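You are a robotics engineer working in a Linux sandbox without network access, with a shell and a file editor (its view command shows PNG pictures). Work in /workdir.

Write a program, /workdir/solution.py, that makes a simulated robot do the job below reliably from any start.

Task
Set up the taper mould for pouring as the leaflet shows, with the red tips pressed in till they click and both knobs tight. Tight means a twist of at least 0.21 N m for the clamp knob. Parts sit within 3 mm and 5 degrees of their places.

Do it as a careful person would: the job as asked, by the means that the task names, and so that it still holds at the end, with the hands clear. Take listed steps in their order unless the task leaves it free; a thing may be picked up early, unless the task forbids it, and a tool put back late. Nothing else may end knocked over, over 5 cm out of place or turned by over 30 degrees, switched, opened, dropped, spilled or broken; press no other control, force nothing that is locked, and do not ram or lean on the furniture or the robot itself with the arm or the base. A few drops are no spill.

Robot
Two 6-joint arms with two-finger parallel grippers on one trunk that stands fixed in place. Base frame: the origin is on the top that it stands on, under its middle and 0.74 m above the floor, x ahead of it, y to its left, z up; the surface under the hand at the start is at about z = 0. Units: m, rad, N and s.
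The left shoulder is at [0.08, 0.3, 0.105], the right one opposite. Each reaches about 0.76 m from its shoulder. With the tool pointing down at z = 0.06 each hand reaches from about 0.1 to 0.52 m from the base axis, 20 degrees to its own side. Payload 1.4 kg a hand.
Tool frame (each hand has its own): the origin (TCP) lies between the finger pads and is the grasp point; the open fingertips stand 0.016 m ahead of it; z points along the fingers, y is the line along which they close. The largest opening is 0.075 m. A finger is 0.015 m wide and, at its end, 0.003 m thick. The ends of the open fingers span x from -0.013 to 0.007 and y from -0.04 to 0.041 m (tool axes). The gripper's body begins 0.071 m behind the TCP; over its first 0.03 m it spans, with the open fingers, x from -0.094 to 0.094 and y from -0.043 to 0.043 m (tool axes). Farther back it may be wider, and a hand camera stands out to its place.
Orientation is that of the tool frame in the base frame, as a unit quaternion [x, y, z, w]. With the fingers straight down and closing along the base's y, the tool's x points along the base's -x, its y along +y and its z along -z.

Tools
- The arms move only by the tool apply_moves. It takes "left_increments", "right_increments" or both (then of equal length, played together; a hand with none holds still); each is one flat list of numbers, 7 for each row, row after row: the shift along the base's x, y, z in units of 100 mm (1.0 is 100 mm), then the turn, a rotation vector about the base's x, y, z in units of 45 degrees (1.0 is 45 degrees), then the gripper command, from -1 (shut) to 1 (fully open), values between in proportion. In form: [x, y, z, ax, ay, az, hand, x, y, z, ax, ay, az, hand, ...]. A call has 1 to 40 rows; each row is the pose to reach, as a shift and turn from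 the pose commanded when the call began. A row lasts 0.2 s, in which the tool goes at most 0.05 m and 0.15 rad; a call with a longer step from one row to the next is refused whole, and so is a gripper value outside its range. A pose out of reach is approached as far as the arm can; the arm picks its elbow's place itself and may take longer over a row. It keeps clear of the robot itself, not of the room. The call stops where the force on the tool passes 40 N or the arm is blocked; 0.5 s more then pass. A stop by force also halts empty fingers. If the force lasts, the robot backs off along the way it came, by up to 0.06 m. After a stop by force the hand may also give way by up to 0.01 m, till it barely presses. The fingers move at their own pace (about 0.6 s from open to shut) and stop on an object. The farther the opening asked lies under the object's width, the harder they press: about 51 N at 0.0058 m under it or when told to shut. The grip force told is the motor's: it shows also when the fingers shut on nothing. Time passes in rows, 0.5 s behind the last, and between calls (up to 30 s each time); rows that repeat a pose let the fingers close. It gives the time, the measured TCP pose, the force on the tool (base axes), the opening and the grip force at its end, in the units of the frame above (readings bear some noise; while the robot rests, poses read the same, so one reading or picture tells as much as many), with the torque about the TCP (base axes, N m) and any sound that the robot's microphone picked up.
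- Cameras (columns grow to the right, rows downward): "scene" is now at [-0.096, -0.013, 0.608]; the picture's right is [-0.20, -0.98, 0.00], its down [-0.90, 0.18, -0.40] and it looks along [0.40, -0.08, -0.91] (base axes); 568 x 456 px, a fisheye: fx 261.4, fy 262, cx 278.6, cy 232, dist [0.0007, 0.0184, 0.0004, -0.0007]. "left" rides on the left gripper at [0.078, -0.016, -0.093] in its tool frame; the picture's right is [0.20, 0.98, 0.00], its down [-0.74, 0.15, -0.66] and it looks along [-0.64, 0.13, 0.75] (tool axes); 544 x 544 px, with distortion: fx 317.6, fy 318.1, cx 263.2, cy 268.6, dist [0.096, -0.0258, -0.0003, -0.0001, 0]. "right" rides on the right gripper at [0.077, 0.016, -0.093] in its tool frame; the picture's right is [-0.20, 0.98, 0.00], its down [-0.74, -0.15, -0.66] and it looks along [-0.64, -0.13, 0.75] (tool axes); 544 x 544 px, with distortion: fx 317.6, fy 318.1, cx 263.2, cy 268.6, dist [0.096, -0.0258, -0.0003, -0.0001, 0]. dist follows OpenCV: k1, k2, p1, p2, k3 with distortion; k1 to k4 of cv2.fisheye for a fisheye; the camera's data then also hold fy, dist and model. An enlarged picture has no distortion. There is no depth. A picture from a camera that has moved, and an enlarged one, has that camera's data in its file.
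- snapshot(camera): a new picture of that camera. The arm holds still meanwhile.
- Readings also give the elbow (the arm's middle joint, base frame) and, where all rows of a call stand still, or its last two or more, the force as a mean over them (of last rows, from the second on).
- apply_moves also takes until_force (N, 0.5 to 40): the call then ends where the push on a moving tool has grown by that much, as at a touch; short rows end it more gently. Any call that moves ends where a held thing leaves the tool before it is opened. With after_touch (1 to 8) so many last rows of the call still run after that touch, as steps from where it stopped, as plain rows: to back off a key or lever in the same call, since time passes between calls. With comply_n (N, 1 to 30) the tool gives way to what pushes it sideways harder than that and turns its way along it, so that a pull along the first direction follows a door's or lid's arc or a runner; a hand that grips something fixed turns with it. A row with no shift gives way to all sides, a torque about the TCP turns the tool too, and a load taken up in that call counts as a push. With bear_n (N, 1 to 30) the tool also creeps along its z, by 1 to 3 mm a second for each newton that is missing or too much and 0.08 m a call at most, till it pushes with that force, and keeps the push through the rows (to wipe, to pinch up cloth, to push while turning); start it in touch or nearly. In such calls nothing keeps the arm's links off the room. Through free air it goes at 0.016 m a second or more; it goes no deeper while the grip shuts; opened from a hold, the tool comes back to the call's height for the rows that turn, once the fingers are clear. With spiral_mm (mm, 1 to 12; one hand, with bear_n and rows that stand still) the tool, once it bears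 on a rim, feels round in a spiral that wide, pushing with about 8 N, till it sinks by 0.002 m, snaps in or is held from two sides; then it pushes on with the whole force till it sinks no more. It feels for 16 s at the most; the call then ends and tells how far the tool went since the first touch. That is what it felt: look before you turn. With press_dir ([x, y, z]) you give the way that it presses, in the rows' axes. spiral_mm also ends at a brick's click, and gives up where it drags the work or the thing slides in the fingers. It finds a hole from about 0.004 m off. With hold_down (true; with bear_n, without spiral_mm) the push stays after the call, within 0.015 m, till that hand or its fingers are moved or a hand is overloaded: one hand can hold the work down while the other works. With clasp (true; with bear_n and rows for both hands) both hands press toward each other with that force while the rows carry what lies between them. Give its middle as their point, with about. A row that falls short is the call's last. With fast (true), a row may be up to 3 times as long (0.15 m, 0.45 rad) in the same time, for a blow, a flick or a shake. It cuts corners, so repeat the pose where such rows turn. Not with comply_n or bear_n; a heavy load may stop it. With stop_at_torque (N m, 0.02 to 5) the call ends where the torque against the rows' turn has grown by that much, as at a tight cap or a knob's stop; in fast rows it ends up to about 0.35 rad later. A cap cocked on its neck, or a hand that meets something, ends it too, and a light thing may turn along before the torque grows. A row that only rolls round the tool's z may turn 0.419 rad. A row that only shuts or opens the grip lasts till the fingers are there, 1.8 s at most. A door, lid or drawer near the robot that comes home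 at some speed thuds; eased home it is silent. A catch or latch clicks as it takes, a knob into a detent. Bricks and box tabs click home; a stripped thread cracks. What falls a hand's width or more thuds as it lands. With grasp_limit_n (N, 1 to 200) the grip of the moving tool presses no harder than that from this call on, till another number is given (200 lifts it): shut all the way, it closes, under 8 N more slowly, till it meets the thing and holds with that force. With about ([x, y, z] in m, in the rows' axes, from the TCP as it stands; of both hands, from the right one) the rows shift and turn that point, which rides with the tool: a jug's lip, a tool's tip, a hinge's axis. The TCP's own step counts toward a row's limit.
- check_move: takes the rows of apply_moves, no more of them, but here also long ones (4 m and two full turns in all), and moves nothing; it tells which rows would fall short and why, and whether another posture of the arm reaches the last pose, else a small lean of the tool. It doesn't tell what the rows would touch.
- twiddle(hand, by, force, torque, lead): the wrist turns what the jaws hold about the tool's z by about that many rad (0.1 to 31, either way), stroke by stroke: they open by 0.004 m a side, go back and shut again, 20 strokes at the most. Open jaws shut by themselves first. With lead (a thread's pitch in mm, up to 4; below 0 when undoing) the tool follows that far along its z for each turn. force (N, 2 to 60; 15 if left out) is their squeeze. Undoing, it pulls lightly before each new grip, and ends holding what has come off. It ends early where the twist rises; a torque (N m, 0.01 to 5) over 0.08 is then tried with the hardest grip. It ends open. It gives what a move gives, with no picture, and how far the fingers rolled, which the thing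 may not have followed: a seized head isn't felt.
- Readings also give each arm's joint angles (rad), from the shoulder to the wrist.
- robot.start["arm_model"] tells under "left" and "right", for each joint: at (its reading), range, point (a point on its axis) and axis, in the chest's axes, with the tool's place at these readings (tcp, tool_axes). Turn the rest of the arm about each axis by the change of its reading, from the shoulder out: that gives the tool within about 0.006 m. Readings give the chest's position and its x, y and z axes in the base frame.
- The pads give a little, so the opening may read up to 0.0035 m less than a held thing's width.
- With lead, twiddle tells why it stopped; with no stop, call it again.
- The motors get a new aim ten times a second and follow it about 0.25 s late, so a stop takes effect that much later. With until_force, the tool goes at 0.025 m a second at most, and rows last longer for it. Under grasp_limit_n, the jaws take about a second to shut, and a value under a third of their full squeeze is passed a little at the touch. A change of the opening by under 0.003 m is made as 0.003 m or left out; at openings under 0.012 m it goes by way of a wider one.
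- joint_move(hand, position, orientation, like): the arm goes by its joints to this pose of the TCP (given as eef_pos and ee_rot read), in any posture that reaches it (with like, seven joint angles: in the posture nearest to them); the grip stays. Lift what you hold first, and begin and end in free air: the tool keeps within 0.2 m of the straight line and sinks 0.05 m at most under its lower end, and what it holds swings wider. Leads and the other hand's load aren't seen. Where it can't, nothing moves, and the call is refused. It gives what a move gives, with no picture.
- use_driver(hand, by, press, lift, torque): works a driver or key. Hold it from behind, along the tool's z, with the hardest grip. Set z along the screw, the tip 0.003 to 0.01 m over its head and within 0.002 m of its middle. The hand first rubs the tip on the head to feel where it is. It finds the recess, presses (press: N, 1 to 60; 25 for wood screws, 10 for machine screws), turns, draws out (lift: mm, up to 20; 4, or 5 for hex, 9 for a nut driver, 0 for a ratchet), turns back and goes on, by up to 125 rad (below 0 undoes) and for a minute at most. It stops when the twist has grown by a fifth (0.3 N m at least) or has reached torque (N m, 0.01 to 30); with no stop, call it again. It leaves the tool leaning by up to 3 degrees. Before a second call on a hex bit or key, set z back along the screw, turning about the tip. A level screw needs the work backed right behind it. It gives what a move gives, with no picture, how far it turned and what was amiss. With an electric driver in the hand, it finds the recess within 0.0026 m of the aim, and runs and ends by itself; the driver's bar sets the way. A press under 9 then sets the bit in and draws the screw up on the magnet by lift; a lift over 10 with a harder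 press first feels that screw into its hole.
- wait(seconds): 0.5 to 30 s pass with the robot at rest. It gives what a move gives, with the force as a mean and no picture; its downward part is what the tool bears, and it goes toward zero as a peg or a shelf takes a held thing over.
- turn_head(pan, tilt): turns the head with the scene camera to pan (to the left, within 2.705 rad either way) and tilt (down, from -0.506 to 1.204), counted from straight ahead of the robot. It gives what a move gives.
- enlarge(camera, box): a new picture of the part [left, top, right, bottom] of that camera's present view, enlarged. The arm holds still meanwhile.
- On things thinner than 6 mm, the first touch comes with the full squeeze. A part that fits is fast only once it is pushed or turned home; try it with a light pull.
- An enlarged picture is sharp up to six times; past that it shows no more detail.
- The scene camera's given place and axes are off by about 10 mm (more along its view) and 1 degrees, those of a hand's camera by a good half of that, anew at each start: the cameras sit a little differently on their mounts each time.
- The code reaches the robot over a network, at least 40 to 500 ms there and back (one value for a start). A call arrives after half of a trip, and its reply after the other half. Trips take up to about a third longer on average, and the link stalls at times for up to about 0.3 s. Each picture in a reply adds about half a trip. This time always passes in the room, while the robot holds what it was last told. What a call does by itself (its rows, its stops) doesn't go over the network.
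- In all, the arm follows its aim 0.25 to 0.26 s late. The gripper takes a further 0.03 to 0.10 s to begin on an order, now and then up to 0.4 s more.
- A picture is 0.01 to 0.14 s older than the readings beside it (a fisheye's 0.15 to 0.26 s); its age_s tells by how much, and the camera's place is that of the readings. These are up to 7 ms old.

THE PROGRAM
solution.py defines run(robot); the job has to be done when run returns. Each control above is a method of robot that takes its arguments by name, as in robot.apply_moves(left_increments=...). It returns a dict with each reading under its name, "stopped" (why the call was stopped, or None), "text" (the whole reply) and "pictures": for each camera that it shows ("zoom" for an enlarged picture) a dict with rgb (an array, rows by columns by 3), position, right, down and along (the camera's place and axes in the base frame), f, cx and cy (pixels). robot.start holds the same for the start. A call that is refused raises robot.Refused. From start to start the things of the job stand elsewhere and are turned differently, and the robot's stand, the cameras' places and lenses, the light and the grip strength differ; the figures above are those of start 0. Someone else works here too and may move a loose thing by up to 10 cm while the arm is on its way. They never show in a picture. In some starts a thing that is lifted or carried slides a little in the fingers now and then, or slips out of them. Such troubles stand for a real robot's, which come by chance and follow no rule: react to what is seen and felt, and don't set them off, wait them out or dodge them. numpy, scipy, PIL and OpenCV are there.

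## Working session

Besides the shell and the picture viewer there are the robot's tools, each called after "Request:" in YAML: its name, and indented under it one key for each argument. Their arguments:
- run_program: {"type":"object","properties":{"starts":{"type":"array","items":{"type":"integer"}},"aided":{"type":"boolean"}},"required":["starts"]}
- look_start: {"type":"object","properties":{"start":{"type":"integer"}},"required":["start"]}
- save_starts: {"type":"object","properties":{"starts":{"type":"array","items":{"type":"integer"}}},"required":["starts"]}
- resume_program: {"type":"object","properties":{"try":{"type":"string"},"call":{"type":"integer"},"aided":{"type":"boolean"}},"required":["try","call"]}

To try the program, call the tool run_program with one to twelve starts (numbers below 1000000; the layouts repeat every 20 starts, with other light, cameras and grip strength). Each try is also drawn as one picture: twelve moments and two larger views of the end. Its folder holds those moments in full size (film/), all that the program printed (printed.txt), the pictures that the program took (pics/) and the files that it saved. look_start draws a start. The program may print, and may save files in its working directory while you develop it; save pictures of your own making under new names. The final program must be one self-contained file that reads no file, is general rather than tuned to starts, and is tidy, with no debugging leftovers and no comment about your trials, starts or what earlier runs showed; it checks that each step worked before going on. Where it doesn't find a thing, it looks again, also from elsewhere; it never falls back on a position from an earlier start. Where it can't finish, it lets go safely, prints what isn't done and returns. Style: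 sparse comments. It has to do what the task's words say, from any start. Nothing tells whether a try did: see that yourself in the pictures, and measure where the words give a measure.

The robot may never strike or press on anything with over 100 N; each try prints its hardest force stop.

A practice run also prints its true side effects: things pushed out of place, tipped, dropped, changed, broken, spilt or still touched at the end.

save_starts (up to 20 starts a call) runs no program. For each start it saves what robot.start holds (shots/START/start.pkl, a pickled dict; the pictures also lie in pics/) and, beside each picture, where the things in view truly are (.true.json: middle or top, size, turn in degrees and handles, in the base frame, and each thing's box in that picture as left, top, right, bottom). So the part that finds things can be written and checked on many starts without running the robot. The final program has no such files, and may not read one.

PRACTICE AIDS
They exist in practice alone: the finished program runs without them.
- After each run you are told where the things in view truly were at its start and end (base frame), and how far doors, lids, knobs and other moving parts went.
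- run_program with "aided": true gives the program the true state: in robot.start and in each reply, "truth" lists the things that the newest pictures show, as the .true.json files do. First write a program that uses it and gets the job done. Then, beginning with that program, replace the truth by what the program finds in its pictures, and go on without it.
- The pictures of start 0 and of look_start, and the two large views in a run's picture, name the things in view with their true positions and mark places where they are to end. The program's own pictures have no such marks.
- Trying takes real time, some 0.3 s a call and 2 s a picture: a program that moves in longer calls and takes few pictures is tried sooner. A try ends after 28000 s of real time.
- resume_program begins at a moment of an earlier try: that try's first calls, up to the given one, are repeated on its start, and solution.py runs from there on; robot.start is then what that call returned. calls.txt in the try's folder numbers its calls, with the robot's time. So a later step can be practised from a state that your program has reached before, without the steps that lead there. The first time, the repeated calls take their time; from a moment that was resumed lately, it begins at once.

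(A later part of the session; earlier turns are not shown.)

```bash
cd /workdir && cat src/5_room.py; cat dev/ed.py dev/build.py
```

```text
# ---------------------------------------------------------------- the room: what is where, and ways through it

CLEAR = 0.025
FLOOR = linalg.block_diag(spread(0.12, 0.08), 1e-4) ** 2
STILL, NUDGED, LEANING = spread(0, 0), spread(4, 2, 0.1, 0.1), spread(3, 0.1, 0.1, 2)
# share: how many of the edges in view are found; evidence: those found less those missed; accept takes the fit in.
Fit = collections.namedtuple("Fit", "share evidence shown surprise accept")


class Room:
    def __init__(self, robot):
        self.robot, self.rng, self.belief = robot, np.random.default_rng(0), Belief()
        self.arms = [Arm(robot, self.belief, hand) for hand in SIDE]
        self.scene = Camera(self.belief, "scene", robot.start["pictures"]["scene"])
        self.head = camera_pose(robot.start["pictures"]["scene"])
        self.stand, self.walls, self.barred = robot_shape(), Shape(), {arm: [] for arm in self.arms}
        self.shoulders = Shape().drum(60, 0, 160, 88, -300).drum(60, 0, 160, 88, 300).drum(0, 0, 120, 75)
        self.parts = {kind: [Body(self.belief, kind) for _ in range(kind.count)] for kind in KINDS}
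        self.base = self.parts[BASE][0]
        for holder, (kind, pitch, lean) in HOLDERS.items():
            for k, body in enumerate(self.parts[kind]):
                body.put(flat((k - 2) * pitch, 0, kind.stand), spread(0.3, 0.1, 0.1, lean), self.parts[holder][0])

    def bodies(self):
        return [body for group in self.parts.values() for body in group if body.found()]

    def family(self, body):
        return [body] + [kin for child in self.bodies() if child.parent is body for kin in self.family(child)]

    def other(self, arm):
        return self.arms[1 - self.arms.index(arm)]

    # -------- looking

    def turn_head(self, pan, tilt):
        self.robot.turn_head(pan=pan, tilt=tilt)
        head = camera_pose(self.robot.snapshot(camera="scene")["pictures"]["scene"])
        self.scene.T, self.head = head @ inv(self.head) @ self.scene.T, head
        self.scene.loosen(spread(3, 0.4))

    def look(self, camera, points, border=12):
        box = camera.box(np.reshape(points, (-1, 3)), border)
        return View(self.robot.enlarge(camera=camera.name, box=box)["pictures"]["zoom"], camera)

    def behind_arms(self, P, camera):
        eye, hidden = camera.world()[:3, 3], np.zeros(len(P), bool)
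        rays, far = unit(P - eye), length(P - eye)
        for arm in self.arms:
            centres = arm.hull() - eye
            radii = RADII + (1 * MM if camera is arm.camera else 4 * MM if arm.calibrated else 12 * MM)
            centres, radii = (a[length(centres) > radii + 0.025] for a in (centres, radii))
            along = rays @ centres.T
            hidden |= (((centres ** 2).sum(1) - along ** 2 < radii ** 2) & (along > 0) & (along < far[:, None])).any(1)
        return hidden

    def visible(self, view, body, x):
        """The edges of a body and what it carries that the view shows, were the body moved by x."""
        T, camera, family = body.world(), view.camera.world(), self.family(body)
        eye = at(inv(T @ step(x)), camera[:3, 3])
        places, edges = [inv(T) @ kin.world() for kin in family], []
        for kin, place in zip(family, places):
            own = kin.kind.shape.outline(at(inv(place), eye))
            own["point"] = at(place, own["point"])
            own["along"], own["inward"] = own["along"] @ place[:3, :3].T, own["inward"] @ place[:3, :3].T
            for other, its in zip(family, places):
                if other is not kin:
                    own = own[other.kind.shape.distance(at(inv(its), own["point"])) > 1.5 * MM]
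            edges.append(own)
        edges = np.concatenate(edges)
        for kin, place in zip(family, places):
            edges = edges[~kin.kind.shape.hides(at(inv(place), edges["point"]), at(inv(place), eye), -0.6 * MM)]
        whole, P = len(edges), at(T @ step(x), edges["point"])
        seen = view.inside(view.pixel(at(inv(camera), P))) & ~self.behind_arms(P, view.camera)
        for other in self.bodies():
            if other not in family:
                back = inv(other.world())
                seen[seen] = ~other.kind.shape.hides(at(back, P[seen]), at(back, camera[:3, 3]), 0.5 * MM)
        return edges[seen], seen.sum() / max(whole, 1)

    def match(self, view, body, moved=STILL):
        """Fits a body that may have moved by about that much to a view. None where it is hidden."""
        camera, lens = view.camera, np.eye(len(self.belief.P))[view.camera.slots[6]]
        M, H = inv(camera.world()) @ body.world(), np.vstack([body.against(camera), lens])
        loose = linalg.block_diag(body.own(moved) @ body.own(moved).T, 0)
        C = H @ self.belief.P @ H.T + FLOOR + loose
        edges, shown = self.visible(view, body, np.zeros(6))
        if len(edges) < 14 or shown < 0.12:
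            return None
        fits = [view.track(M, x, C, edges, (5, 3, 2)) for x in view.guesses(M, C, edges, self.rng)]
        x = max(fits, key=lambda fit: fit[1] - 0.004 * fit[0] @ np.linalg.solve(C, fit[0]))[0]
        edges, shown = self.visible(view, body, x)
        if len(edges) < 14 or shown < 0.12:
            return None
        x, share, A, z = view.track(M, x, C, edges, (3, 2, 2))
        R = np.eye(7) + A @ FLOOR @ A.T
        surprise = self.belief.surprise(A @ H, z, R + A @ loose @ A.T)
        trace(view, body, M, x, edges, shown, share, surprise, A, z)  # dev
        fitted, zoom, share = M @ step(x), camera.lens + x[6], share * (surprise < 45)

        def measure():
            off = np.r_[unstep(inv(fitted) @ inv(camera.world()) @ body.world()), camera.lens - zoom]
            return A @ np.vstack([body.against(camera), lens]), z - A @ (x + off)

        def accept():
            body.loosen(moved)
            self.belief.update(measure, R)

        return Fit(share, (2 * share - 1) * edges["weight"].sum(), shown, surprise, accept)

    def check(self, camera, body, *moves, view=None, stricter=0.0):
        """Looks at a body and takes that in. False where it isn't there, None where it is hidden.

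        Where it fits poorly as it is, it may have moved in one of these ways.
        """
        view = view or self.look(camera, [kin.corners() for kin in self.family(body)])
        best = self.match(view, body)
        if best is None:
            return None
        score = best.share
        for moved in moves:
            fit = self.match(view, body, moved) if best.share < 0.65 else None
            if fit and fit.share - 0.08 - 0.003 * fit.surprise > score:
                best, score = fit, fit.share - 0.08 - 0.003 * fit.surprise
        if body.kind is BLOCK and score < 0.85:  # its pins may lean, each in its own way
            return all(self.check(camera, pin, LEANING, view=view) is not False for pin in self.family(body)[1:])
        if score < body.kind.least + stricter:
            return False
        best.accept()
        return True

    def suppose(self, view, body, T):
        """The fit of a body taken to be at about T, or one of no worth where that is not borne out."""
        kind, was, P = body.kind, (body.T, body.parent, body.known), self.belief.P.copy()
        A = spread(10, 10, 0.5, 2) if toppled(T) else spread(14, 2.5 if kind.long else 14 if kind.period else 0.1, 0.1, 0.1)
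        body.put(T, A)
        fit = self.match(view, body)
        (body.T, body.parent, body.known), self.belief.P = was, P

        def accept():
            body.put(T, A)
            fit.accept()

        if not fit or fit.share < kind.least + (0.05 if toppled(T) else 0.1) or toppled(T) and fit.shown < 0.7:
            return Fit(0, 0, 0, 0, None)
        return fit._replace(evidence=fit.evidence * (0.85 if toppled(T) else 1), accept=accept)

    def calibrate(self, arm):
        """Looks at the base from several sides, or else at other long parts; that shows the errors of arm and camera."""
        arm.opening, targets, postures, worth = WIDEST, [], [], []
        self.park(self.other(arm))
        for body in self.parts[BASE] + self.parts[TROUGH] + self.parts[BRACE]:
            height = max(kin.middle()[2] for kin in self.family(body)) - 0.03 * (body is self.base)
            for x in (-0.08, 0, 0.08) if body.known and body.parent is None else ():
                for q in self.viewpoints(arm, np.r_[at(body.T, (x, 0, 0))[:2], height], (0.22, 0.28)):
                    uv = arm.camera.pixel(body.corners(), arm.fk(q) @ arm.camera.T)
                    cut = np.maximum(np.abs(uv - arm.camera.c) / arm.camera.c - 0.9, 0).sum()
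                    targets.append(body), postures.append(q), worth.append(0.8 * (body is self.base) - 0.15 * cut)
        if not targets:
            raise Trouble("the base can't be looked at")
        postures, novelty, fits = np.array(postures), np.full(len(targets), 9.0), 0
        score = worth - 0.045 * length(postures - arm.posture())
        for _ in range(10):
            q, body = postures[score.argmax()], targets[score.argmax()]
            note("  calibrating on", body.kind.name, novelty[score.argmax()], worth[score.argmax()])  # dev
            self.travel(arm, q)
            if self.check(self.scene, body, spread(1, 0.5, 0.1, 0.1)) is False:
                raise Trouble(f"the {body.kind.name} has moved")
            fits += bool(self.check(arm.camera, body))
            novelty = np.minimum(novelty, length(postures - q))
            score = novelty + worth - 9 * (novelty < 0.3)
            if fits == 6:
                break
        if fits < 4:
            raise Trouble("the base is not seen")
        arm.calibrated = True
        note("calibrated", arm.hand, arm.errors[0] / DEG, arm.camera.T[:3, 3] / MM)  # dev
        state(self, [self.base])  # dev

    # -------- moving

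    def clearance(self, arm, postures, gap, gripped=None):
        """For each posture and each ball of arm and load, how far it keeps from everything beyond its margin."""
        P, size = arm.balls(postures, gap), RADII + MARGINS + (0 if arm.calibrated else 12 * MM)
        links = np.arange(len(RADII) - len(LINKS), len(RADII))
        if arm.held and not gripped:
            T = arm.fk(postures) @ arm.held.T
            P = np.concatenate([P, arm.held.kind.skin @ T[:, :3, :3].transpose(0, 2, 1) + T[:, None, :3, 3]], 1)
            size = np.r_[size, np.zeros(len(arm.held.kind.skin))]
        d = P[..., 2].copy()
        solids = [(pose(), self.stand, links[:3]), (pose(), self.walls, [])]
        solids += [(b.world(), b.kind.shape, FINGERS if b is gripped else []) for b in self.bodies() if b is not arm.held]
        for T, shape, exempt in solids:
            if shape.solids:
                low, high = shape.bounds()
                near = length(P - at(T, (low + high) / 2)) < length(high - low) / 2 + size + CLEAR
                near[:, exempt] = False
                d[near] = np.minimum(d[near], shape.distance(at(inv(T), P[near])))
        other = self.other(arm).hull()
        for k in [] if gripped else [*range(0, 9, 2), *range(len(HAND), len(RADII))]:
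            if length(P[:, 0] - other[k]).min() < 0.35:
                d = np.minimum(d, length(P - other[k]) - RADII[k])
        hand = np.delete(np.arange(len(size)), links)
        for k in links[:8]:
            d[:, hand] = np.minimum(d[:, hand], length(P[:, hand] - P[:, k, None]) - RADII[k])
        return d - size

    def risk(self, arm, postures):
        """How likely the robot is to bar each posture; it keeps its hands well away from its shoulders and trunk."""
        P = arm.ideal.balls(postures - arm.errors[0], 0.045)[:, :-len(LINKS)]
        depth = RADII[:-len(LINKS)] - self.shoulders.distance(P.reshape(-1, 3)).reshape(P.shape[:2])
        barred = ((postures < arm.low) | (postures > arm.high)).any(1)
        for q in self.barred[arm]:
            barred |= length(postures - q) < 0.12
        return np.where(barred, math.inf, ramp(depth.max(1), -0.025, 0.045) ** 1.5)

    def allows(self, arm, postures):
        """Asks the robot about the risky ones, a little nearer to its body, and remembers a no."""
        for q in postures[self.risk(arm, postures) > 0]:
            self.park(self.other(arm))
            T = arm.ideal.fk(q - arm.errors[0])
            nearest = min((centre for centre, _, _ in self.shoulders.solids), key=lambda centre: length(centre - T[:3, 3]))
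            rows = arm.rows([shifted(T, 4 * MM * unit(nearest - T[:3, 3]))], 0.047)
            if "no clear posture" in self.robot.check_move(**rows)["text"]:
                note("barred", arm.hand, q, self.risk(arm, q[None]))  # dev
                self.barred[arm].append(q)
                return False
        return True

    def rate(self, arm, routes):
        """For each route of postures: its cost, closely spaced postures, and the rows needed up to each."""
        paths = []
        for route in routes:
            route = np.array(route)
            sweep = length(np.diff(arm.balls(route, 0.0), axis=0)).max(1)
            marks = np.r_[0, np.cumsum(sweep + 0.05 * length(np.diff(route, axis=0)) + 1e-6)]
            s = np.linspace(0, 1, 8 + int(marks[-1] / 0.022))
            s = marks[-1] * (s - 0.1 * np.sin(2 * math.pi * s))
            paths.append(np.stack([np.interp(s, marks, angles) for angles in route.T], 1))
        room = self.clearance(arm, np.concatenate(paths), max(arm.gap, arm.opening)).min(1)
        rated = []
        for path, c in zip(paths, np.split(room, np.cumsum([len(p) for p in paths]))):
            T = arm.fk(path)
            shift = length(np.diff(T[:, :3, 3], axis=0))
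            turn = length(np.diff(T[:, :3, :3], axis=0).reshape(-1, 9)) / math.sqrt(2)
            sweep, tight = np.maximum(shift, 0.15 * turn), np.minimum(c[1:], c[:-1])
            rows = np.max([shift / 0.043, turn / 0.128, sweep / (0.008 + 1.4 * np.maximum(tight, 0))], 0)
            hit = max(min(c[0], c[-1], 2 * MM) - c.min(), 0)
            cost = rows.sum() + 300 * sweep @ (1 - ramp(tight, 0, CLEAR)) ** 2 + 2e4 * hit
            rated.append((cost, hit, path, np.r_[0, np.cumsum(rows)]))
        return rated

    def travel(self, arm, goal):
        """Moves to a posture round whatever is in the way, the slower the closer it comes."""
        start = arm.posture()
        ups = [[arm.raised(q, h) if h else q for h in (0, 0.035, 0.08, 0.16)] for q in (start, goal)]
        routes = [[start, a, (a + b) / 2, b, goal] for a in ups[0] for b in ups[1]]
        best = None
        for attempt in range(10):
            for route, rating in zip(routes, self.rate(arm, routes)):
                if best is None or rating[0] < best[0][0]:
                    best = rating, route
            (cost, hit, path, rows), route = best
            if hit == 0 and (cost < rows[-1] + 14 or attempt > 2):
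                break
            noise = self.rng.normal(size=(20, 3, 6)) * self.rng.choice([0.05, 0.15, 0.4], (20, 1, 1))
            noise[:, 1, 1] -= np.abs(noise[:, 1, 0])
            routes = [[start, *np.clip(route[1:4] + n * [[0.4], [1], [0.4]], arm.low + 0.05, arm.high - 0.05), goal]
                      for n in noise]
        note("travel", arm.hand, "tries", attempt, "cost %.0f rows %.0f hit %.1f" % (cost, rows[-1], hit / MM))  # dev
        if hit > 2 * MM:
            raise Trouble("there is no free way")
        ticks = np.linspace(0, rows[-1], int(rows[-1]) + 2)
        ticks = np.r_[ticks[1:-1], ticks[-1] - 0.3 * ticks[1], ticks[-1]]
        if not arm.follow(np.stack([np.interp(ticks, rows, angles) for angles in path.T], 1)):
            raise Trouble("the arm was stopped")
        if np.greater(apart(arm.world(), arm.fk(goal)), (0.025, 6 * DEG)).any():
            arm.settle()
            raise Trouble("the arm was held up")

    def park(self, arm, swing=0.0):
        goal = np.r_[swing, PARK[1:]]
        if np.abs(arm.posture() - goal).max() > 0.1:
            self.travel(arm, goal)

    def free_spots(self, body, tilt=0.0):
        """Poses on the bare table with room round them, the nearest to the robot's middle first."""
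        kind, spots = body.kind, []
        solids = [(b.world(), b.kind.shape) for b in self.bodies() if b is not body] + [(pose(), self.stand), (pose(), self.walls)]
        yaws = np.arange(12 if tilt else 6 if kind.long else 1) * math.pi / 6
        for x, y, yaw in itertools.product(np.arange(0.12, 0.46, 0.04), np.arange(-0.32, 0.33, 0.04), yaws):
            spot = kind.resting(x, y, yaw, tilt)
            P = at(spot, kind.skin)
            if P[:, 0].min() > 0.04 and all(shape.distance(at(inv(T), P)).min() > 0.022 for T, shape in solids):
                spots.append(spot)
        return sorted(spots, key=lambda T: length(T[:2, 3] - [0.25, 0]))

    def viewpoints(self, arm, target, distances):
        """Postures in free air from which the hand's camera looks at a point."""
        postures = []
        for heading, lean, far in itertools.product(np.arange(24) * math.pi / 12, (-0.55, -0.3, 0, 0.25, 0.5), distances):
            camera = aim((0, 0, 0), heading, lean) @ arm.camera.T
            q = arm.ik(backed(pose(target, camera[:3, :3]), far) @ inv(arm.camera.T), 0.12)
            postures += [] if q is None else [q]
        postures = np.reshape(postures, (-1, 6))
        if not len(postures):
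            return postures
        return postures[(self.clearance(arm, postures, WIDEST).min(1) > 0.015) & (self.risk(arm, postures) == 0)]
def sub(p,a,b):
    p='/workdir/'+(p if '/' in p else __import__('glob').glob(f'/workdir/src/{p}_*.py')[0][9:])
    t=open(p).read(); assert t.count(a)==1,(p,t.count(a),a); open(p,'w').write(t.replace(a,b))
def cut(p,a,b,new):
    p='/workdir/'+(p if '/' in p else __import__('glob').glob(f'/workdir/src/{p}_*.py')[0][9:])
    t=open(p).read(); i=t.index(a); j=t.index(b,i) if b else len(t); open(p,'w').write(t[:i]+new+t[j:])
"""build.py [dev]: concatenate src into solution.py; without dev, lines marked '# dev' are dropped"""
import sys,glob
def text(dev):
    t=''.join(open(f).read() for f in sorted(glob.glob('/workdir/src/[0-9]_*.py')))
    if not dev: return ''.join(l for l in t.splitlines(True) if not l.rstrip().endswith('# dev'))
    return t+open('/workdir/dev/hooks.py').read()
if __name__=='__main__':
    dev=len(sys.argv)>1
    t=text(dev)+''.join('\n'+a for a in sys.argv[2:])+('\n' if dev else '')
    compile(t,'solution.py','exec'); open('/workdir/solution.py','w').write(t); print(len(t.splitlines()),'lines')
```

```bash
cd /workdir && cat dev/hooks.py; cat dev/fake.py
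```

```text
# ================================================================ dev hooks
import os, pickle, time, sys
np.set_printoptions(precision=2, suppress=True, linewidth=200)
OPT = {}
DEV = dict(rec=None, log=None, k=0, dir='.')


def note(*a):
    if DEV['log'] is None:
        DEV['log'] = open(DEV['dir'] + '/notes.txt', 'w')
    r = DEV['rec']
    print(f'[{r.n} {r.t:.0f}s]' if r else '', *a, file=DEV['log'], flush=True)


def trace(view, body, M, x, edges, shown, share, surprise, A, z):
    DEV['k'] += 1
    arm = view.camera.parent
    with open(DEV['dir'] + '/fits.pkl', 'ab') as f:
        pickle.dump(dict(k=DEV['k'], n=DEV['rec'].n, cam=view.camera.name, kind=body.kind.name, slot=int(body.slots[0]), M=M, x=x, A=A, z=z, lens=view.camera.lens, share=share, shown=shown, world=body.world(), camT=view.camera.T,
                         q=arm and arm.q, way=arm and arm.way, sent=arm and arm.sent, held=bool(arm and arm.held), truth=DEV['rec'].truth), f)
    note(f'  see#{DEV["k"]} {view.camera.name} {body.kind.name} n={len(edges)} shown={shown:.2f} share={share:.2f} chi={surprise:.0f}',
         (x[:3] / MM).round(1), (x[3:6] / DEG).round(1))
    if share > 0.4:
        uv, normal, J, scale = view.project(M, x, edges)
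        d, s = view.nearest_edges(uv, normal, edges['cue'], max(3, round(np.median(scale) * 1.2 * MM)))
        with open(DEV['dir'] + '/res.pkl', 'ab') as f:
            pickle.dump((DEV['k'], view.camera.name, body.kind.name, edges, (d / scale / MM).astype('f4'), s.astype('f4'), scale.astype('f4')), f)
    if OPT.get('draw', True):
        im = view.rgb[..., ::-1].copy()
        for X, c in ((np.zeros(7), (255, 0, 255)), (x, (0, 255, 0))):
            for p in view.project(M, X, edges)[0]:
                if np.abs(p).max() < 2000:
                    cv2.circle(im, tuple(np.rint(p * 8).astype(int).tolist()), 7, c, -1, cv2.LINE_AA, 3)
        cv2.imwrite(f'{DEV["dir"]}/see{DEV["k"]:04d}.jpg', im, [cv2.IMWRITE_JPEG_QUALITY, 80])


NAMES = dict(base='mould base', tip='mould tip', brace='tube brace', tube='mould tube', trough='pouring trough',
             knob='clamp knob', bridge='wick bridge', pin='wick pin')


def state(room, only=None):
    truth = DEV['rec'].truth
    for b in room.bodies():
        if only is not None and b not in only:
            continue
        m = b.middle()
        c = [t for t in truth if t['name'] == NAMES.get(b.kind.name)]
        t = min(c, key=lambda t: length(t['centre'] - m)) if c else None
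        sd = np.sqrt(np.diag(b.against(None) @ room.belief.P @ b.against(None).T))
        note('   ', b.kind.name, (m / MM).round(1), 'yaw %.1f tilt %.1f' % (yaw_of(b.world()) / DEG, tilt_of(b.world()) / DEG), 'sd', (sd[:3] / MM).round(1),
             *(('true', (np.array(t['centre']) / MM).round(), t['yaw'], t['tilt']) if t and length(t['centre'] - m) < 0.05 else ()))


class Rec:
    def __init__(s, robot):
        s.r, s.Refused, s.start, s.n, s.t, s.truth = robot, robot.Refused, robot.start, 0, 0.0, []
        s.f = None if type(robot).__name__ == 'Replay' else open('log.pkl', 'wb')
        DEV['rec'] = s
        s.put('start', {}, robot.start)

    def put(s, name, kw, r):
        s.t = r.get('time', s.t)
        t = r.get('truth')
        if t:
            s.truth = t['things'] if isinstance(t, dict) else t
        if s.f:
            d = dict(r, pictures={c: dict(p, rgb=None) for c, p in r.get('pictures', {}).items()})
            pickle.dump(dict(n=s.n, name=name, kw=kw, r=d, tag=''), s.f)
            s.f.flush()

    def __getattr__(s, name):
        if name.startswith('__'):
        f = getattr(s.r, name)

        def g(**kw):
            r = f(**kw)
            s.n += 1
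            if s.n > OPT.get('cap', 2500):
                raise SystemError('call cap')
            s.put(name, kw, r)
            return r
        return g


def sounds(r):
    return [l for l in r['text'].splitlines() if not l.startswith(('left', 'right', 'time', 'chest', 'head'))] or ''


def true_of(body):
    m = body.middle()
    c = [t for t in DEV['rec'].truth if t['name'] == NAMES.get(body.kind.name) and length(t['centre'] - m) < 0.02]
    return ('true', c[0]['centre'], c[0]['foot_top_z'], c[0]['tilt']) if c else ()


def _ids():
    g = globals()
    return {k: v for k, v in g.items() if isinstance(v, Kind) or k in ('Job', 'Room', 'Finder', 'Belief', 'Arm', 'Camera', 'Body', 'Shape', 'Frame', 'View', 'Survey', 'Way', 'Thread', 'Linkage')}


def checkpoint(job, kind, extra=None):
    job.extra = extra
    ids = {id(v): k for k, v in _ids().items()}
    ids[id(job.robot)] = 'robot'

    class P(pickle.Pickler):
        def persistent_id(s, o):
            return ids.get(id(o))
    ids[id(job.finder.first)] = 'first'
    for a in job.room.arms:
        a.reply = dict(a.reply, pictures={})
    with open(f'{DEV["dir"]}/cp{DEV["rec"].n:04d}.pkl', 'wb') as f:
        P(f).dump(job)
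    if OPT.get('until') == kind.name:
        raise Trouble('until ' + kind.name)


def halt():
    DEV['troubles'] = DEV.get('troubles', 0) + 1
    if DEV['troubles'] >= OPT.get('troubles', 99):
        raise Trouble('too many troubles')


def load_checkpoint(path, robot):
    ids = dict(_ids(), robot=robot, first=True)

    class U(pickle.Unpickler):
        def persistent_load(s, k):
            return ids[k]
    return U(open(path, 'rb')).load()


def resume(robot):
    if 'cp' not in OPT:
        return False
    job = load_checkpoint(OPT['cp'], robot)
    robot.n = int(OPT['cp'][-8:-4])
    try:
        (OPT.get('then') or Job.assemble)(job)
    except Trouble as trouble:
        print("Not done:", trouble)
    return True


"""fake.py LAYOUT [slip call numbers]: kinematic stand-in, vision always says yes"""
from t_p import *
import traceback
class Fake:
    class Refused(Exception): pass
    def __init__(s,job):
        s.job=job; s.T={a.hand:a.ideal.fk(a.q) for a in job.room.arms}; s.gap={h:.05 for h in s.T}; s.t=0; s.n=0; s.strokes=0; s.slips=[]
        s.start=s.reply()
    def reply(s,stopped=None):
        r=dict(time=s.t,stopped=stopped,text='',pictures={})
        for h,T in s.T.items():
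            q=Linkage(h).ik(T,-.05); assert q is not None,(h,T)
            r.update({h+'_eef_pos':T[:3,3],h+'_ee_rot':Rotation.from_matrix(T[:3,:3]).as_quat(),h+'_joint angles':np.insert(q,2,0),h+'_finger_gap':s.gap[h],h+'_ft_force':[0,0,0],h+'_moment':[0,0,.5*(s.strokes>31)],h+'_grip_force':0})
        return r
    def apply_moves(s,**kw):
        s.n+=1
        for h in s.T:
            if h+'_increments' in kw:
                rows=np.reshape(kw[h+'_increments'],(-1,7)); x=rows[-1]; s.t+=.2*len(rows)+.5
                s.T[h]=pose(s.T[h][:3,3]+x[:3]/10,rot(x[3:6]*math.pi/4)@s.T[h][:3,:3])
                if x[6]>-1: s.gap[h]=(x[6]+1)/2*.075
                elif 'grasp_limit_n' in kw:
                    p=at(s.T[h],PAD); b=min((b for b in s.job.room.bodies() if b.kind in ORDER and (not b.seated or b.kind is KNOB)),key=lambda b:b.kind.shape.distance(at(inv(b.world()),[p]))[0]); s.gap[h]=b.kind.width
                elif s.n in s.slips: s.gap[h]=0
        if 'stop_at_torque' in kw:
            s.strokes+=1
            if s.strokes>31: return s.reply('torque')
        return s.reply()
    def check_move(s,**kw): return dict(text="")
    def enlarge(s,camera,box):
        assert box[2]>box[0]
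        return dict(pictures=dict(zoom=dict(rgb=np.zeros((64,64,3),'u1'),f=100,cx=32,cy=32)))
job=prepared(int(sys.argv[1])); f=Fake(job); f.slips=[int(a) for a in sys.argv[2:]]; r=Rec.__new__(Rec); r.__dict__.update(r=f,Refused=f.Refused,n=0,t=0,truth=[],f=None); DEV['rec']=r
job.robot=job.room.robot=r; del job.room.park
for a in job.room.arms: a.robot=r; a.sent=f.T[a.hand]; a.read(f.start); a.calibrated=True; a.lag*=0
S.STIFFNESS*=1e3
Room.check=lambda *a,**k: True
Finder.reconsider=lambda *a: False
S.checkpoint=lambda *a:0
t=time.time(); job.assemble(); job.finish(); job.report(); print(r.n,'calls',f.t,'s','cpu',time.time()-t)
```

```bash
cd /workdir && cat src/6_find.py; grep -n "PLAN brace" -A60 runs/034_start72/notes.txt | grep -v "see#" | head -60
```

```text
# ---------------------------------------------------------------- finding things on the table

CELL = 0.003
GRID = np.stack(np.meshgrid(np.arange(-0.15, 0.84, CELL), np.arange(-0.9, 1.05, CELL), indexing="ij"), -1)
CELLS = np.pad(GRID.reshape(-1, 2), ((0, 0), (0, 1)))


def colours(view):
    """How much each pixel looks like each of the colours in the job."""
    r, g, b = np.log(view.soft + 8).transpose(2, 0, 1)
    wood = ramp(r - b, 0.4, 0.55) * ramp(r - g, 0.1, 0.18) * ramp(r - g, 0.62, 0.52) * ramp(g - b, 1.1, 0.95)
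    light = g - (np.percentile(g[wood > 0.5], 60) if wood.mean() > 0.03 else np.median(g))
    grey = ramp(r - b, 0.6, 0.4)
    return {"wood": wood * ramp(light, -0.9, -0.6),
            "red": ramp(r - g, 0.75, 1.1),
            "teal": ramp(g - r, 0.0, 0.15) * ramp(b - r, -0.1, 0.05) * ramp(light, 0.3, 0.0),
            "gold": np.maximum(ramp(g - b, 0.9, 1.25) * ramp(r - g, 0.65, 0.5), ramp(g - b, 0.35, 0.5) * ramp(r - g, 0.12, 0.06)),
            "brown": ramp(r - g, 0.25, 0.42) * ramp(r - g, 1.0, 0.8) * ramp(light, -0.35, -0.7),
            "grey": grey,
            "black": grey * ramp(light, -0.25, -0.55),
            "pale": grey * ramp(light, -0.6, -0.2),
            "white": grey * ramp(light, 0.1, 0.4)}


# The patch by which a kind is spotted: colour, height over its foot, half length and half width (mm).
PATCHES = {BASE: ("teal", 10, 170, 40), TIP: ("red", 14, 14, 14), BRACE: ("brown", 7, 165, 22),
           TUBE: ("black", 100, 8, 8), TROUGH: ("pale", 14, 165, 26), KNOB: ("black", 19, 15, 15),
           BRIDGE: ("gold", 10, 114, 8), PIN: ("white", 146, 7, 7)}
FALLEN = {TUBE: ("grey", 12, 50, 12), PIN: ("white", 7, 8, 8)}


class Survey:
    """Views of the table, laid out as maps from above."""

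    def __init__(self, room, views):
        self.room, self.views = room, []
        for view in views:
            T, coarse = view.camera.world(), np.mgrid[0:view.size[1]:6, 0:view.size[0]:6][::-1].transpose(1, 2, 0)
            rays = np.c_[(coarse.reshape(-1, 2) - view.c) / view.f, np.ones(coarse.size // 2)]
            hidden = room.behind_arms(at(T, unit(rays)), view.camera).reshape(coarse.shape[:2])
            maps = {name: cv2.blur(np.uint8(255 * image), (3, 3)) for name, image in colours(view).items()}
            self.views.append((view, maps, cv2.resize(np.uint8(~hidden), tuple(int(n) for n in view.size))))
            del view.rgb, view.soft, view.slopes

    def map(self, colour, height):
        total, weight = np.zeros((2, *GRID.shape[:2]), np.float32)
        for view, maps, free in self.views:
            uv = view.pixel(at(inv(view.camera.world()), CELLS + height * UP).reshape(*GRID.shape[:2], 3))
            seen = view.inside(uv) * view.sample(uv, free)
            total, weight = total + seen * view.sample(uv, maps[colour]), weight + seen
        return total / np.maximum(255 * weight, 1)

    def spots(self, patch, foot, offsets=(0.0,), count=4):
        """The likeliest places (x, y, yaw) of a part with its foot at that height, or of a row of them."""
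        colour, height, long, wide = patch
        image = self.map(colour, foot + height * MM)
        n = int((long + 30 + np.abs(offsets).max() / MM) * MM / CELL)
        x, y = np.mgrid[-n:n + 1, -n:n + 1] * CELL / MM
        best, yaws, found = np.zeros_like(image), np.zeros(image.shape), []
        period = 2 * math.pi if abs(sum(offsets)) > MM else math.pi
        for yaw in np.arange(0, period, 3 * DEG) if long > wide or np.any(offsets) else [0.0]:
            u, v = x * math.cos(yaw) + y * math.sin(yaw), y * math.cos(yaw) - x * math.sin(yaw)
            d = np.min([np.maximum(abs(u - o / MM) - long, abs(v) - wide) if long > wide else np.hypot(u - o / MM, v) - wide
                        for o in offsets], 0)
            inner, band = ramp(d, 2, -1), (d > 7) & (d < 19)
            score = cv2.filter2D(image, -1, inner / inner.sum() - band / band.sum())
            yaws[score > best] = yaw
            best = np.maximum(best, score)
        best[self.room.walls.distance(CELLS).reshape(best.shape) < 0.012] = 0
        for _ in range(count):
            cell = np.unravel_index(best.argmax(), best.shape)
            if best[cell] > 0.2:
                found.append((*GRID[cell], yaws[cell]))
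                note("spot", patch, GRID[cell].round(3), round(yaws[cell] / DEG), round(best[cell], 2)) if OPT.get("spots") else 0  # dev
            P = at(inv(flat(*GRID[cell], 0, yaws[cell])), CELLS)[:, :2]
            best[(length(P / [0.03 + 0.7 * long * MM, 0.036]) < 1).reshape(best.shape)] = 0
        return found

    def add_walls(self):
        """The walls that bound the table, and the top beside it with what lies there."""
        wood = cv2.morphologyEx((self.map("wood", 0) > 0.5).astype(np.uint8), cv2.MORPH_OPEN, np.ones((9, 9))) > 0
        wood &= GRID[..., 0] > 0.05
        if not wood.any():
            raise Trouble("the table is not seen")
        (_, right), (back, left) = np.percentile(GRID[wood], (0.1, 99.9), axis=0) / MM
        self.room.walls = Shape().box(back, 1500, -1500, 1500, 0, 1500).box(-500, 1500, max(left, 395), 1500, 0, 1500)
        self.room.walls.box(170, back, -1500, right - 20, 0, 70).box(-500, back, -1500, right, -10, 0)
        note("walls", back, left, right)  # dev

    def add_leaflet(self):
        """Whatever large and pale stands on the table, leaning back."""
        room, eye = self.room, self.room.scene.world()[:3, 3]
        pale = (self.map("pale", 0).ravel() > 0.5) & (room.walls.distance(CELLS) > 0.02) & (CELLS[:, 0] > 0.25)
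        for body in room.bodies():
            back = inv(body.world())
            pale[pale] = ~body.kind.shape.hides(at(back, CELLS[pale]), at(back, eye), 5 * MM)
        pale = cv2.erode(pale.reshape(GRID.shape[:2]).astype(np.uint8), np.ones((3, 3)))
        count, labels, stats, _ = cv2.connectedComponentsWithStats(pale)
        for k in range(1, count):
            if stats[k, cv2.CC_STAT_AREA] > 0.015 / CELL ** 2:
                P = GRID[labels == k] / MM
                front = np.percentile(P[:, 0], 2)
                foot = P[P[:, 0] < front + 30, 1]
                for z in range(0, 280, 40):
                    room.walls.box(front - 8 + 0.45 * z, front + 220, foot.min() - 10, foot.max() + 10, z, z + 40)
                note("leaflet", front, foot.min(), foot.max())  # dev


class Finder:
    def __init__(self, room):
        self.room, self.first, self.vain = room, None, 0

    def map_fixtures(self):
        """Lays out walls, leaflet and the brace's rest by what is now known of the head's camera."""
        self.first.add_walls()
        self.first.add_leaflet()
        brace, rest = self.room.parts[BRACE][0], self.room.parts[REST][0]
        if brace.known:
            rest.put(shifted(brace.T, -BRACE.stand * UP), spread(0, 0))

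    def scan(self):
        square = np.array([(-1, -1, 0), (-1, 1, 0), (1, -1, 0), (1, 1, 0)]) * 0.21
        centres = itertools.product((0.1, 0.43), (-0.52, -0.16, 0.2, 0.6), (0,))
        return Survey(self.room, (self.room.look(self.room.scene, square + c, 0) for c in centres))

    def taken(self, body, T):
        """Whether it would lie inside something else."""
        middle, family = at(T, body.kind.corners.mean(0, keepdims=True)), self.room.family(body)
        others = [other for other in self.room.bodies() if other not in family and other.kind is not REST]
        margin = max(0.25 * body.kind.width, 4 * MM)
        return self.room.stand.distance(middle)[0] < 0.012 or any(
            other.kind.shape.distance(at(inv(other.world()), middle))[0] < margin for other in others)

    def load(self, body):
        return [other for group in self.room.parts.values() for other in group if other.parent is body and other.known]

    def rests(self, body, x, y, yaw):
        """The ways in which a part that has strayed may have come to rest at a spot, on the table or on the base."""
        kind, base = body.kind, self.room.base
        ground = (BASE.stand + 0.012) * (BASE.shape.distance(at(inv(base.T), [(x, y, 0.009)]))[0] < 0)
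        yaws = yaw + np.arange(1 if kind in (TUBE, BRACE) else 18) * 20 * DEG
        return [kind.resting(x, y, a, tilt, ground) for tilt in kind.rests if body.strayed
                for a in (yaws if math.sin(tilt) > 0.5 else [yaw])]

    def places(self, survey, body):
        """Where a missing body may be, by the colour of its uppermost parts: for each spot, its likely poses."""
        kind, load = body.kind, self.load(body)
        top = max((b for b in load if b.kind.long), key=lambda b: b.T[2, 3], default=None)
        if kind in HOLDERS:
            spots = survey.spots(PATCHES[load[0].kind], load[0].kind.stand, [b.T[0, 3] for b in load], 3)
        elif top:
            spots = survey.spots(PATCHES[top.kind], kind.stand + top.T[2, 3])
        else:
            spots = survey.spots(PATCHES[kind], kind.stand, count=9 + kind.count)
        if kind is BASE:
            spots = [(x, y, yaw_of(body.T) + wrap(yaw - yaw_of(body.T), math.pi)) for x, y, yaw in spots]
        fallen = survey.spots(FALLEN[kind], 0, count=12) if kind in FALLEN else []
        return ([self.rests(body, *spot) for spot in fallen]
                + [[flat(x, y, kind.stand, yaw)] + self.rests(body, x, y, yaw) * (kind is not PIN) for x, y, yaw in spots])

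    def try_places(self, body, places, camera):
        """Looks closely at the spots, and keeps the body in the pose that fits best."""
        room, was, fits = self.room, (body.T, body.parent), []
        for poses in places:
            poses = [T for T in poses if not self.taken(body, T)]
            if poses and (body.kind in HOLDERS or all(fit.share < 0.72 for fit in fits)):
                body.put(poses[0], STILL)
                view = room.look(camera, [kin.corners() for kin in room.family(body)] + [at(T, body.kind.corners) for T in poses])
                fits += [room.suppose(view, body, T) for T in poses]
        for fit in sorted((fit for fit in fits if fit.share), key=lambda fit: -fit.evidence):
            fit.accept()
            if not self.taken(body, body.T) and (body.kind is not BLOCK or room.check(camera, body)):
                note("FOUND", body.kind.name, "%.2f" % fit.share, body.middle() / MM, tilt_of(body.T) / DEG, yaw_of(body.T) / DEG, *true_of(body))  # dev
                return True
        body.known, (body.T, body.parent) = False, was
        return False

    def reconsider(self, view, body):
        """Takes a look-alike pose that fits a close view better: a hole further on, or another way up. Tells whether it did."""
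        if body.kind.long:
            poses = [body.T @ flat(x * MM, 0) for x in ROW if x]
        else:
            poses = self.rests(body, *at(body.T, body.kind.core)[:2], yaw_of(body.T))
        if body.parent or not poses:
            return False
        best = max((self.room.suppose(view, body, T) for T in poses), key=lambda fit: fit.evidence)
        present = self.room.suppose(view, body, body.T)
        note("  alias", body.kind.name, "%.2f %.1f, %.2f %.1f" % (*present[:2], *best[:2]))  # dev
        if best.share < 0.68 or best.evidence < 1.2 * present.evidence + 2:
            return False
        was = body.T
        best.accept()
        return length(was[:3, 3] - body.T[:3, 3]) > 0.015

    def missing(self, kinds):
        return [body for kind in kinds for body in self.room.parts[kind]
                if not body.known and (kind not in HOLDERS or self.load(body))]

    def find(self, survey, camera):
        for kind in (BASE, BLOCK, RACK, TROUGH, BRACE, BRIDGE, TIP, KNOB, TUBE, PIN):
            for body in self.missing([kind]):
                if body.T[:2, 3].any() or body.parent:
                    loose = body.parent is None
                    body.known = True
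                    body.known = body.found() and not (loose and self.taken(body, body.T)) and bool(
                        self.room.check(camera, body, NUDGED, stricter=0.2 * (loose and not kind.long)))
            missing = sorted(self.missing([kind]), key=lambda body: not body.strayed)
            places = self.places(survey, missing[0]) if missing else []
            for body in missing:
                if not self.try_places(body, places, camera):
                    break

    def peer(self, target):
        """Searches round a point with the nearer hand's camera."""
        room = self.room
        arm = room.arms[int(target[1] < 0)]
        room.park(room.other(arm))
        if room.base.known and not arm.calibrated:
            room.calibrate(arm)
        postures = room.viewpoints(arm, target, (0.25, 0.32))
        if len(postures) and not arm.held:
            steep = (arm.fk(postures) @ arm.camera.T)[:, 2, 2]
            room.travel(arm, postures[(steep + 0.1 * length(postures - arm.posture())).argmin()])
            picture = room.robot.enlarge(camera=arm.hand, box=[0, 0, *map(int, arm.camera.size)])["pictures"]["zoom"]
            self.find(Survey(room, [View(picture, arm.camera)]), arm.camera)

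    def search(self, kinds):
        """Looks for whatever is missing till those kinds are found: from above, then with the hands' cameras."""
        room = self.room
        for swing in (0.0, 0.7, -0.7):
            if not self.missing(kinds):
                return
            for arm in room.arms:
                room.park(arm, swing)
            survey = self.scan()
            if not self.first:
                survey.add_walls()
            self.find(survey, room.scene)
            if not self.first:
                self.first = survey
                self.map_fixtures()
        for x, y in ((0.1, 0.47), (0.1, -0.47), (0.42, 0.1), (0.2, 0.1), (0.2, -0.1), (0.42, -0.1), (0.35, 0.4), (0.35, -0.4)):
            if self.missing(kinds):
                self.peer(np.array([x, y, 0]))
        self.vain += bool(self.missing(kinds))
        for holder in self.missing(HOLDERS):
            for body in self.load(holder):
                body.T, body.parent = pose(), None
                body.lose()

    def review(self):
        """Forgets what is no longer where it was."""
        room = self.room
        for body in room.bodies():
            if body.parent is None and room.check(room.scene, body, NUDGED) is False:
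                body.lose()
387:[290 468s] ==== PLAN brace right cost 2.5 lean 30 0.0
388-[290 468s] travel right tries 0 cost 17 rows 17 hit 0.0
395-[292 484s]   alias brace 0.74 74.6, 0.73 69.4
396-[292 484s]     brace [ 495.2 -263.6   16.5] yaw 85.3 tilt 0.0 sd [0.9 0.9 0.1] true [ 489. -276.   17.] -96.0 0
398-[294 487s] at grip [2.08 2.37 2.47]
400-[296 490s] at grip [-1.7  -0.7  -1.55]
401-[297 493s] shut 42.8 41.0
403-[299 494s] in hand [-0.26 -0.3  -2.75] [ 0.24  0.2  -0.06] gap 42.8 true [0.488, -0.276, 0.026] [0.021, 0.031] 1
404-[299 494s] travel right tries 0 cost 12 rows 11 hit 0.0
411-[304 500s] hover [-0.2 -0.6 74.2] [ 0.1 -0.2 -0.1] F [1.8, 2.7, 1.0] Mz -0.02 gap 42.8  true [0.285, 0.007, 0.15] [0.145, 0.154] 0
412-[305 505s]   land [-1.1 -0.6 61.9] [ 0.  -0.   0.1] F [1.6, 0.6, 0.7] Mz 0.01 gap 42.8  true [0.286, 0.006, 0.137] [0.131, 0.144] 1
413-[306 506s]   lower 0 [-1.2  0.1 54.7] [0.1 0.2 0.1] F [2.9, 1.3, 0.7] Mz 0.04 gap 42.8  true [0.285, 0.007, 0.128] [0.113, 0.144] 4
414-[307 508s]   lower 1 [-1.5  0.5 47.6] [-0.  -0.1  0.2] F [2.2, 1.4, 2.2] Mz 0.05 gap 42.8  true [0.285, 0.006, 0.12] [0.096, 0.144] 7
415-[308 511s]   lower 3 [-1.7  0.7 46.5] [-0.5 -0.4  0.1] F [1.3, -0.2, 8.4] Mz 0.04 gap 42.8  true [0.285, 0.006, 0.119] [0.094, 0.145] 7
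416-[309 512s]   lower 10 [-2.2  0.3 45.8] [-0.5 -0.1  0. ] F [-1.0, -2.6, 9.3] Mz 0.11 gap 42.8  true [0.285, 0.006, 0.119] [0.094, 0.145] 7
417-[311 522s] felt [-3.9  0.4 40.8] [ 0.3  1.  -0. ] F [1.5, 1.4, 1.9] Mz -0.01 gap 42.8  true [0.285, 0.005, 0.111] [0.076, 0.147] 11
418-[312 523s]   lower 0 [-3.3  0.6 40.2] [-0.4 -0.2  0. ] F [0.6, 0.1, 4.0] Mz 0.07 gap 42.8  true [0.285, 0.005, 0.111] [0.076, 0.146] 11
419-[313 525s]   lower 5 [-4.1  0.5 39.8] [-0.5  0.  -0.1] F [-1.4, -3.6, 4.5] Mz 0.09 gap 42.8  true [0.285, 0.005, 0.111] [0.076, 0.146] 11
420-[314 527s]   lower 8 [-4.2  0.7 39.3] [-0.4  0.3 -0. ] F [-1.0, -4.5, 7.1] Mz 0.11 gap 42.8  true [0.285, 0.005, 0.111] [0.075, 0.146] 11
421-[315 529s]   lower 10 [-4.3  0.8 38.9] [-0.3  0.4 -0. ] F [-0.4, -3.0, 10.0] Mz 0.08 gap 42.8  true [0.285, 0.005, 0.111] [0.075, 0.146] 11
429-[319 530s] down [-1.6 -0.1 36.3] [ -0.1 -11.4   0.2] F [1.1, 1.7, 0.3] Mz 0.0 gap 42.8  true [0.285, 0.005, 0.111] [0.075, 0.146] 11
430-[320 537s] STOPPED right ['stopped in row 12 (right hand): the held thing left the tool; the commanded pose is now the measured one']
431-[320 537s] !!!! TROUBLE the brace has slipped out
432-[320 537s] LOST brace [0.28 0.01 0.14] [([0.285, 0.005, 0.111], 11)]
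433-[322 541s] travel right tries 0 cost 16 rows 16 hit 0.0
```

```bash
cd /workdir; free -m; nproc
```

```text
               total        used        free      shared  buff/cache   available
Mem:            3984         369        3348          13         517        3615
Swap:              0           0           0
2
```

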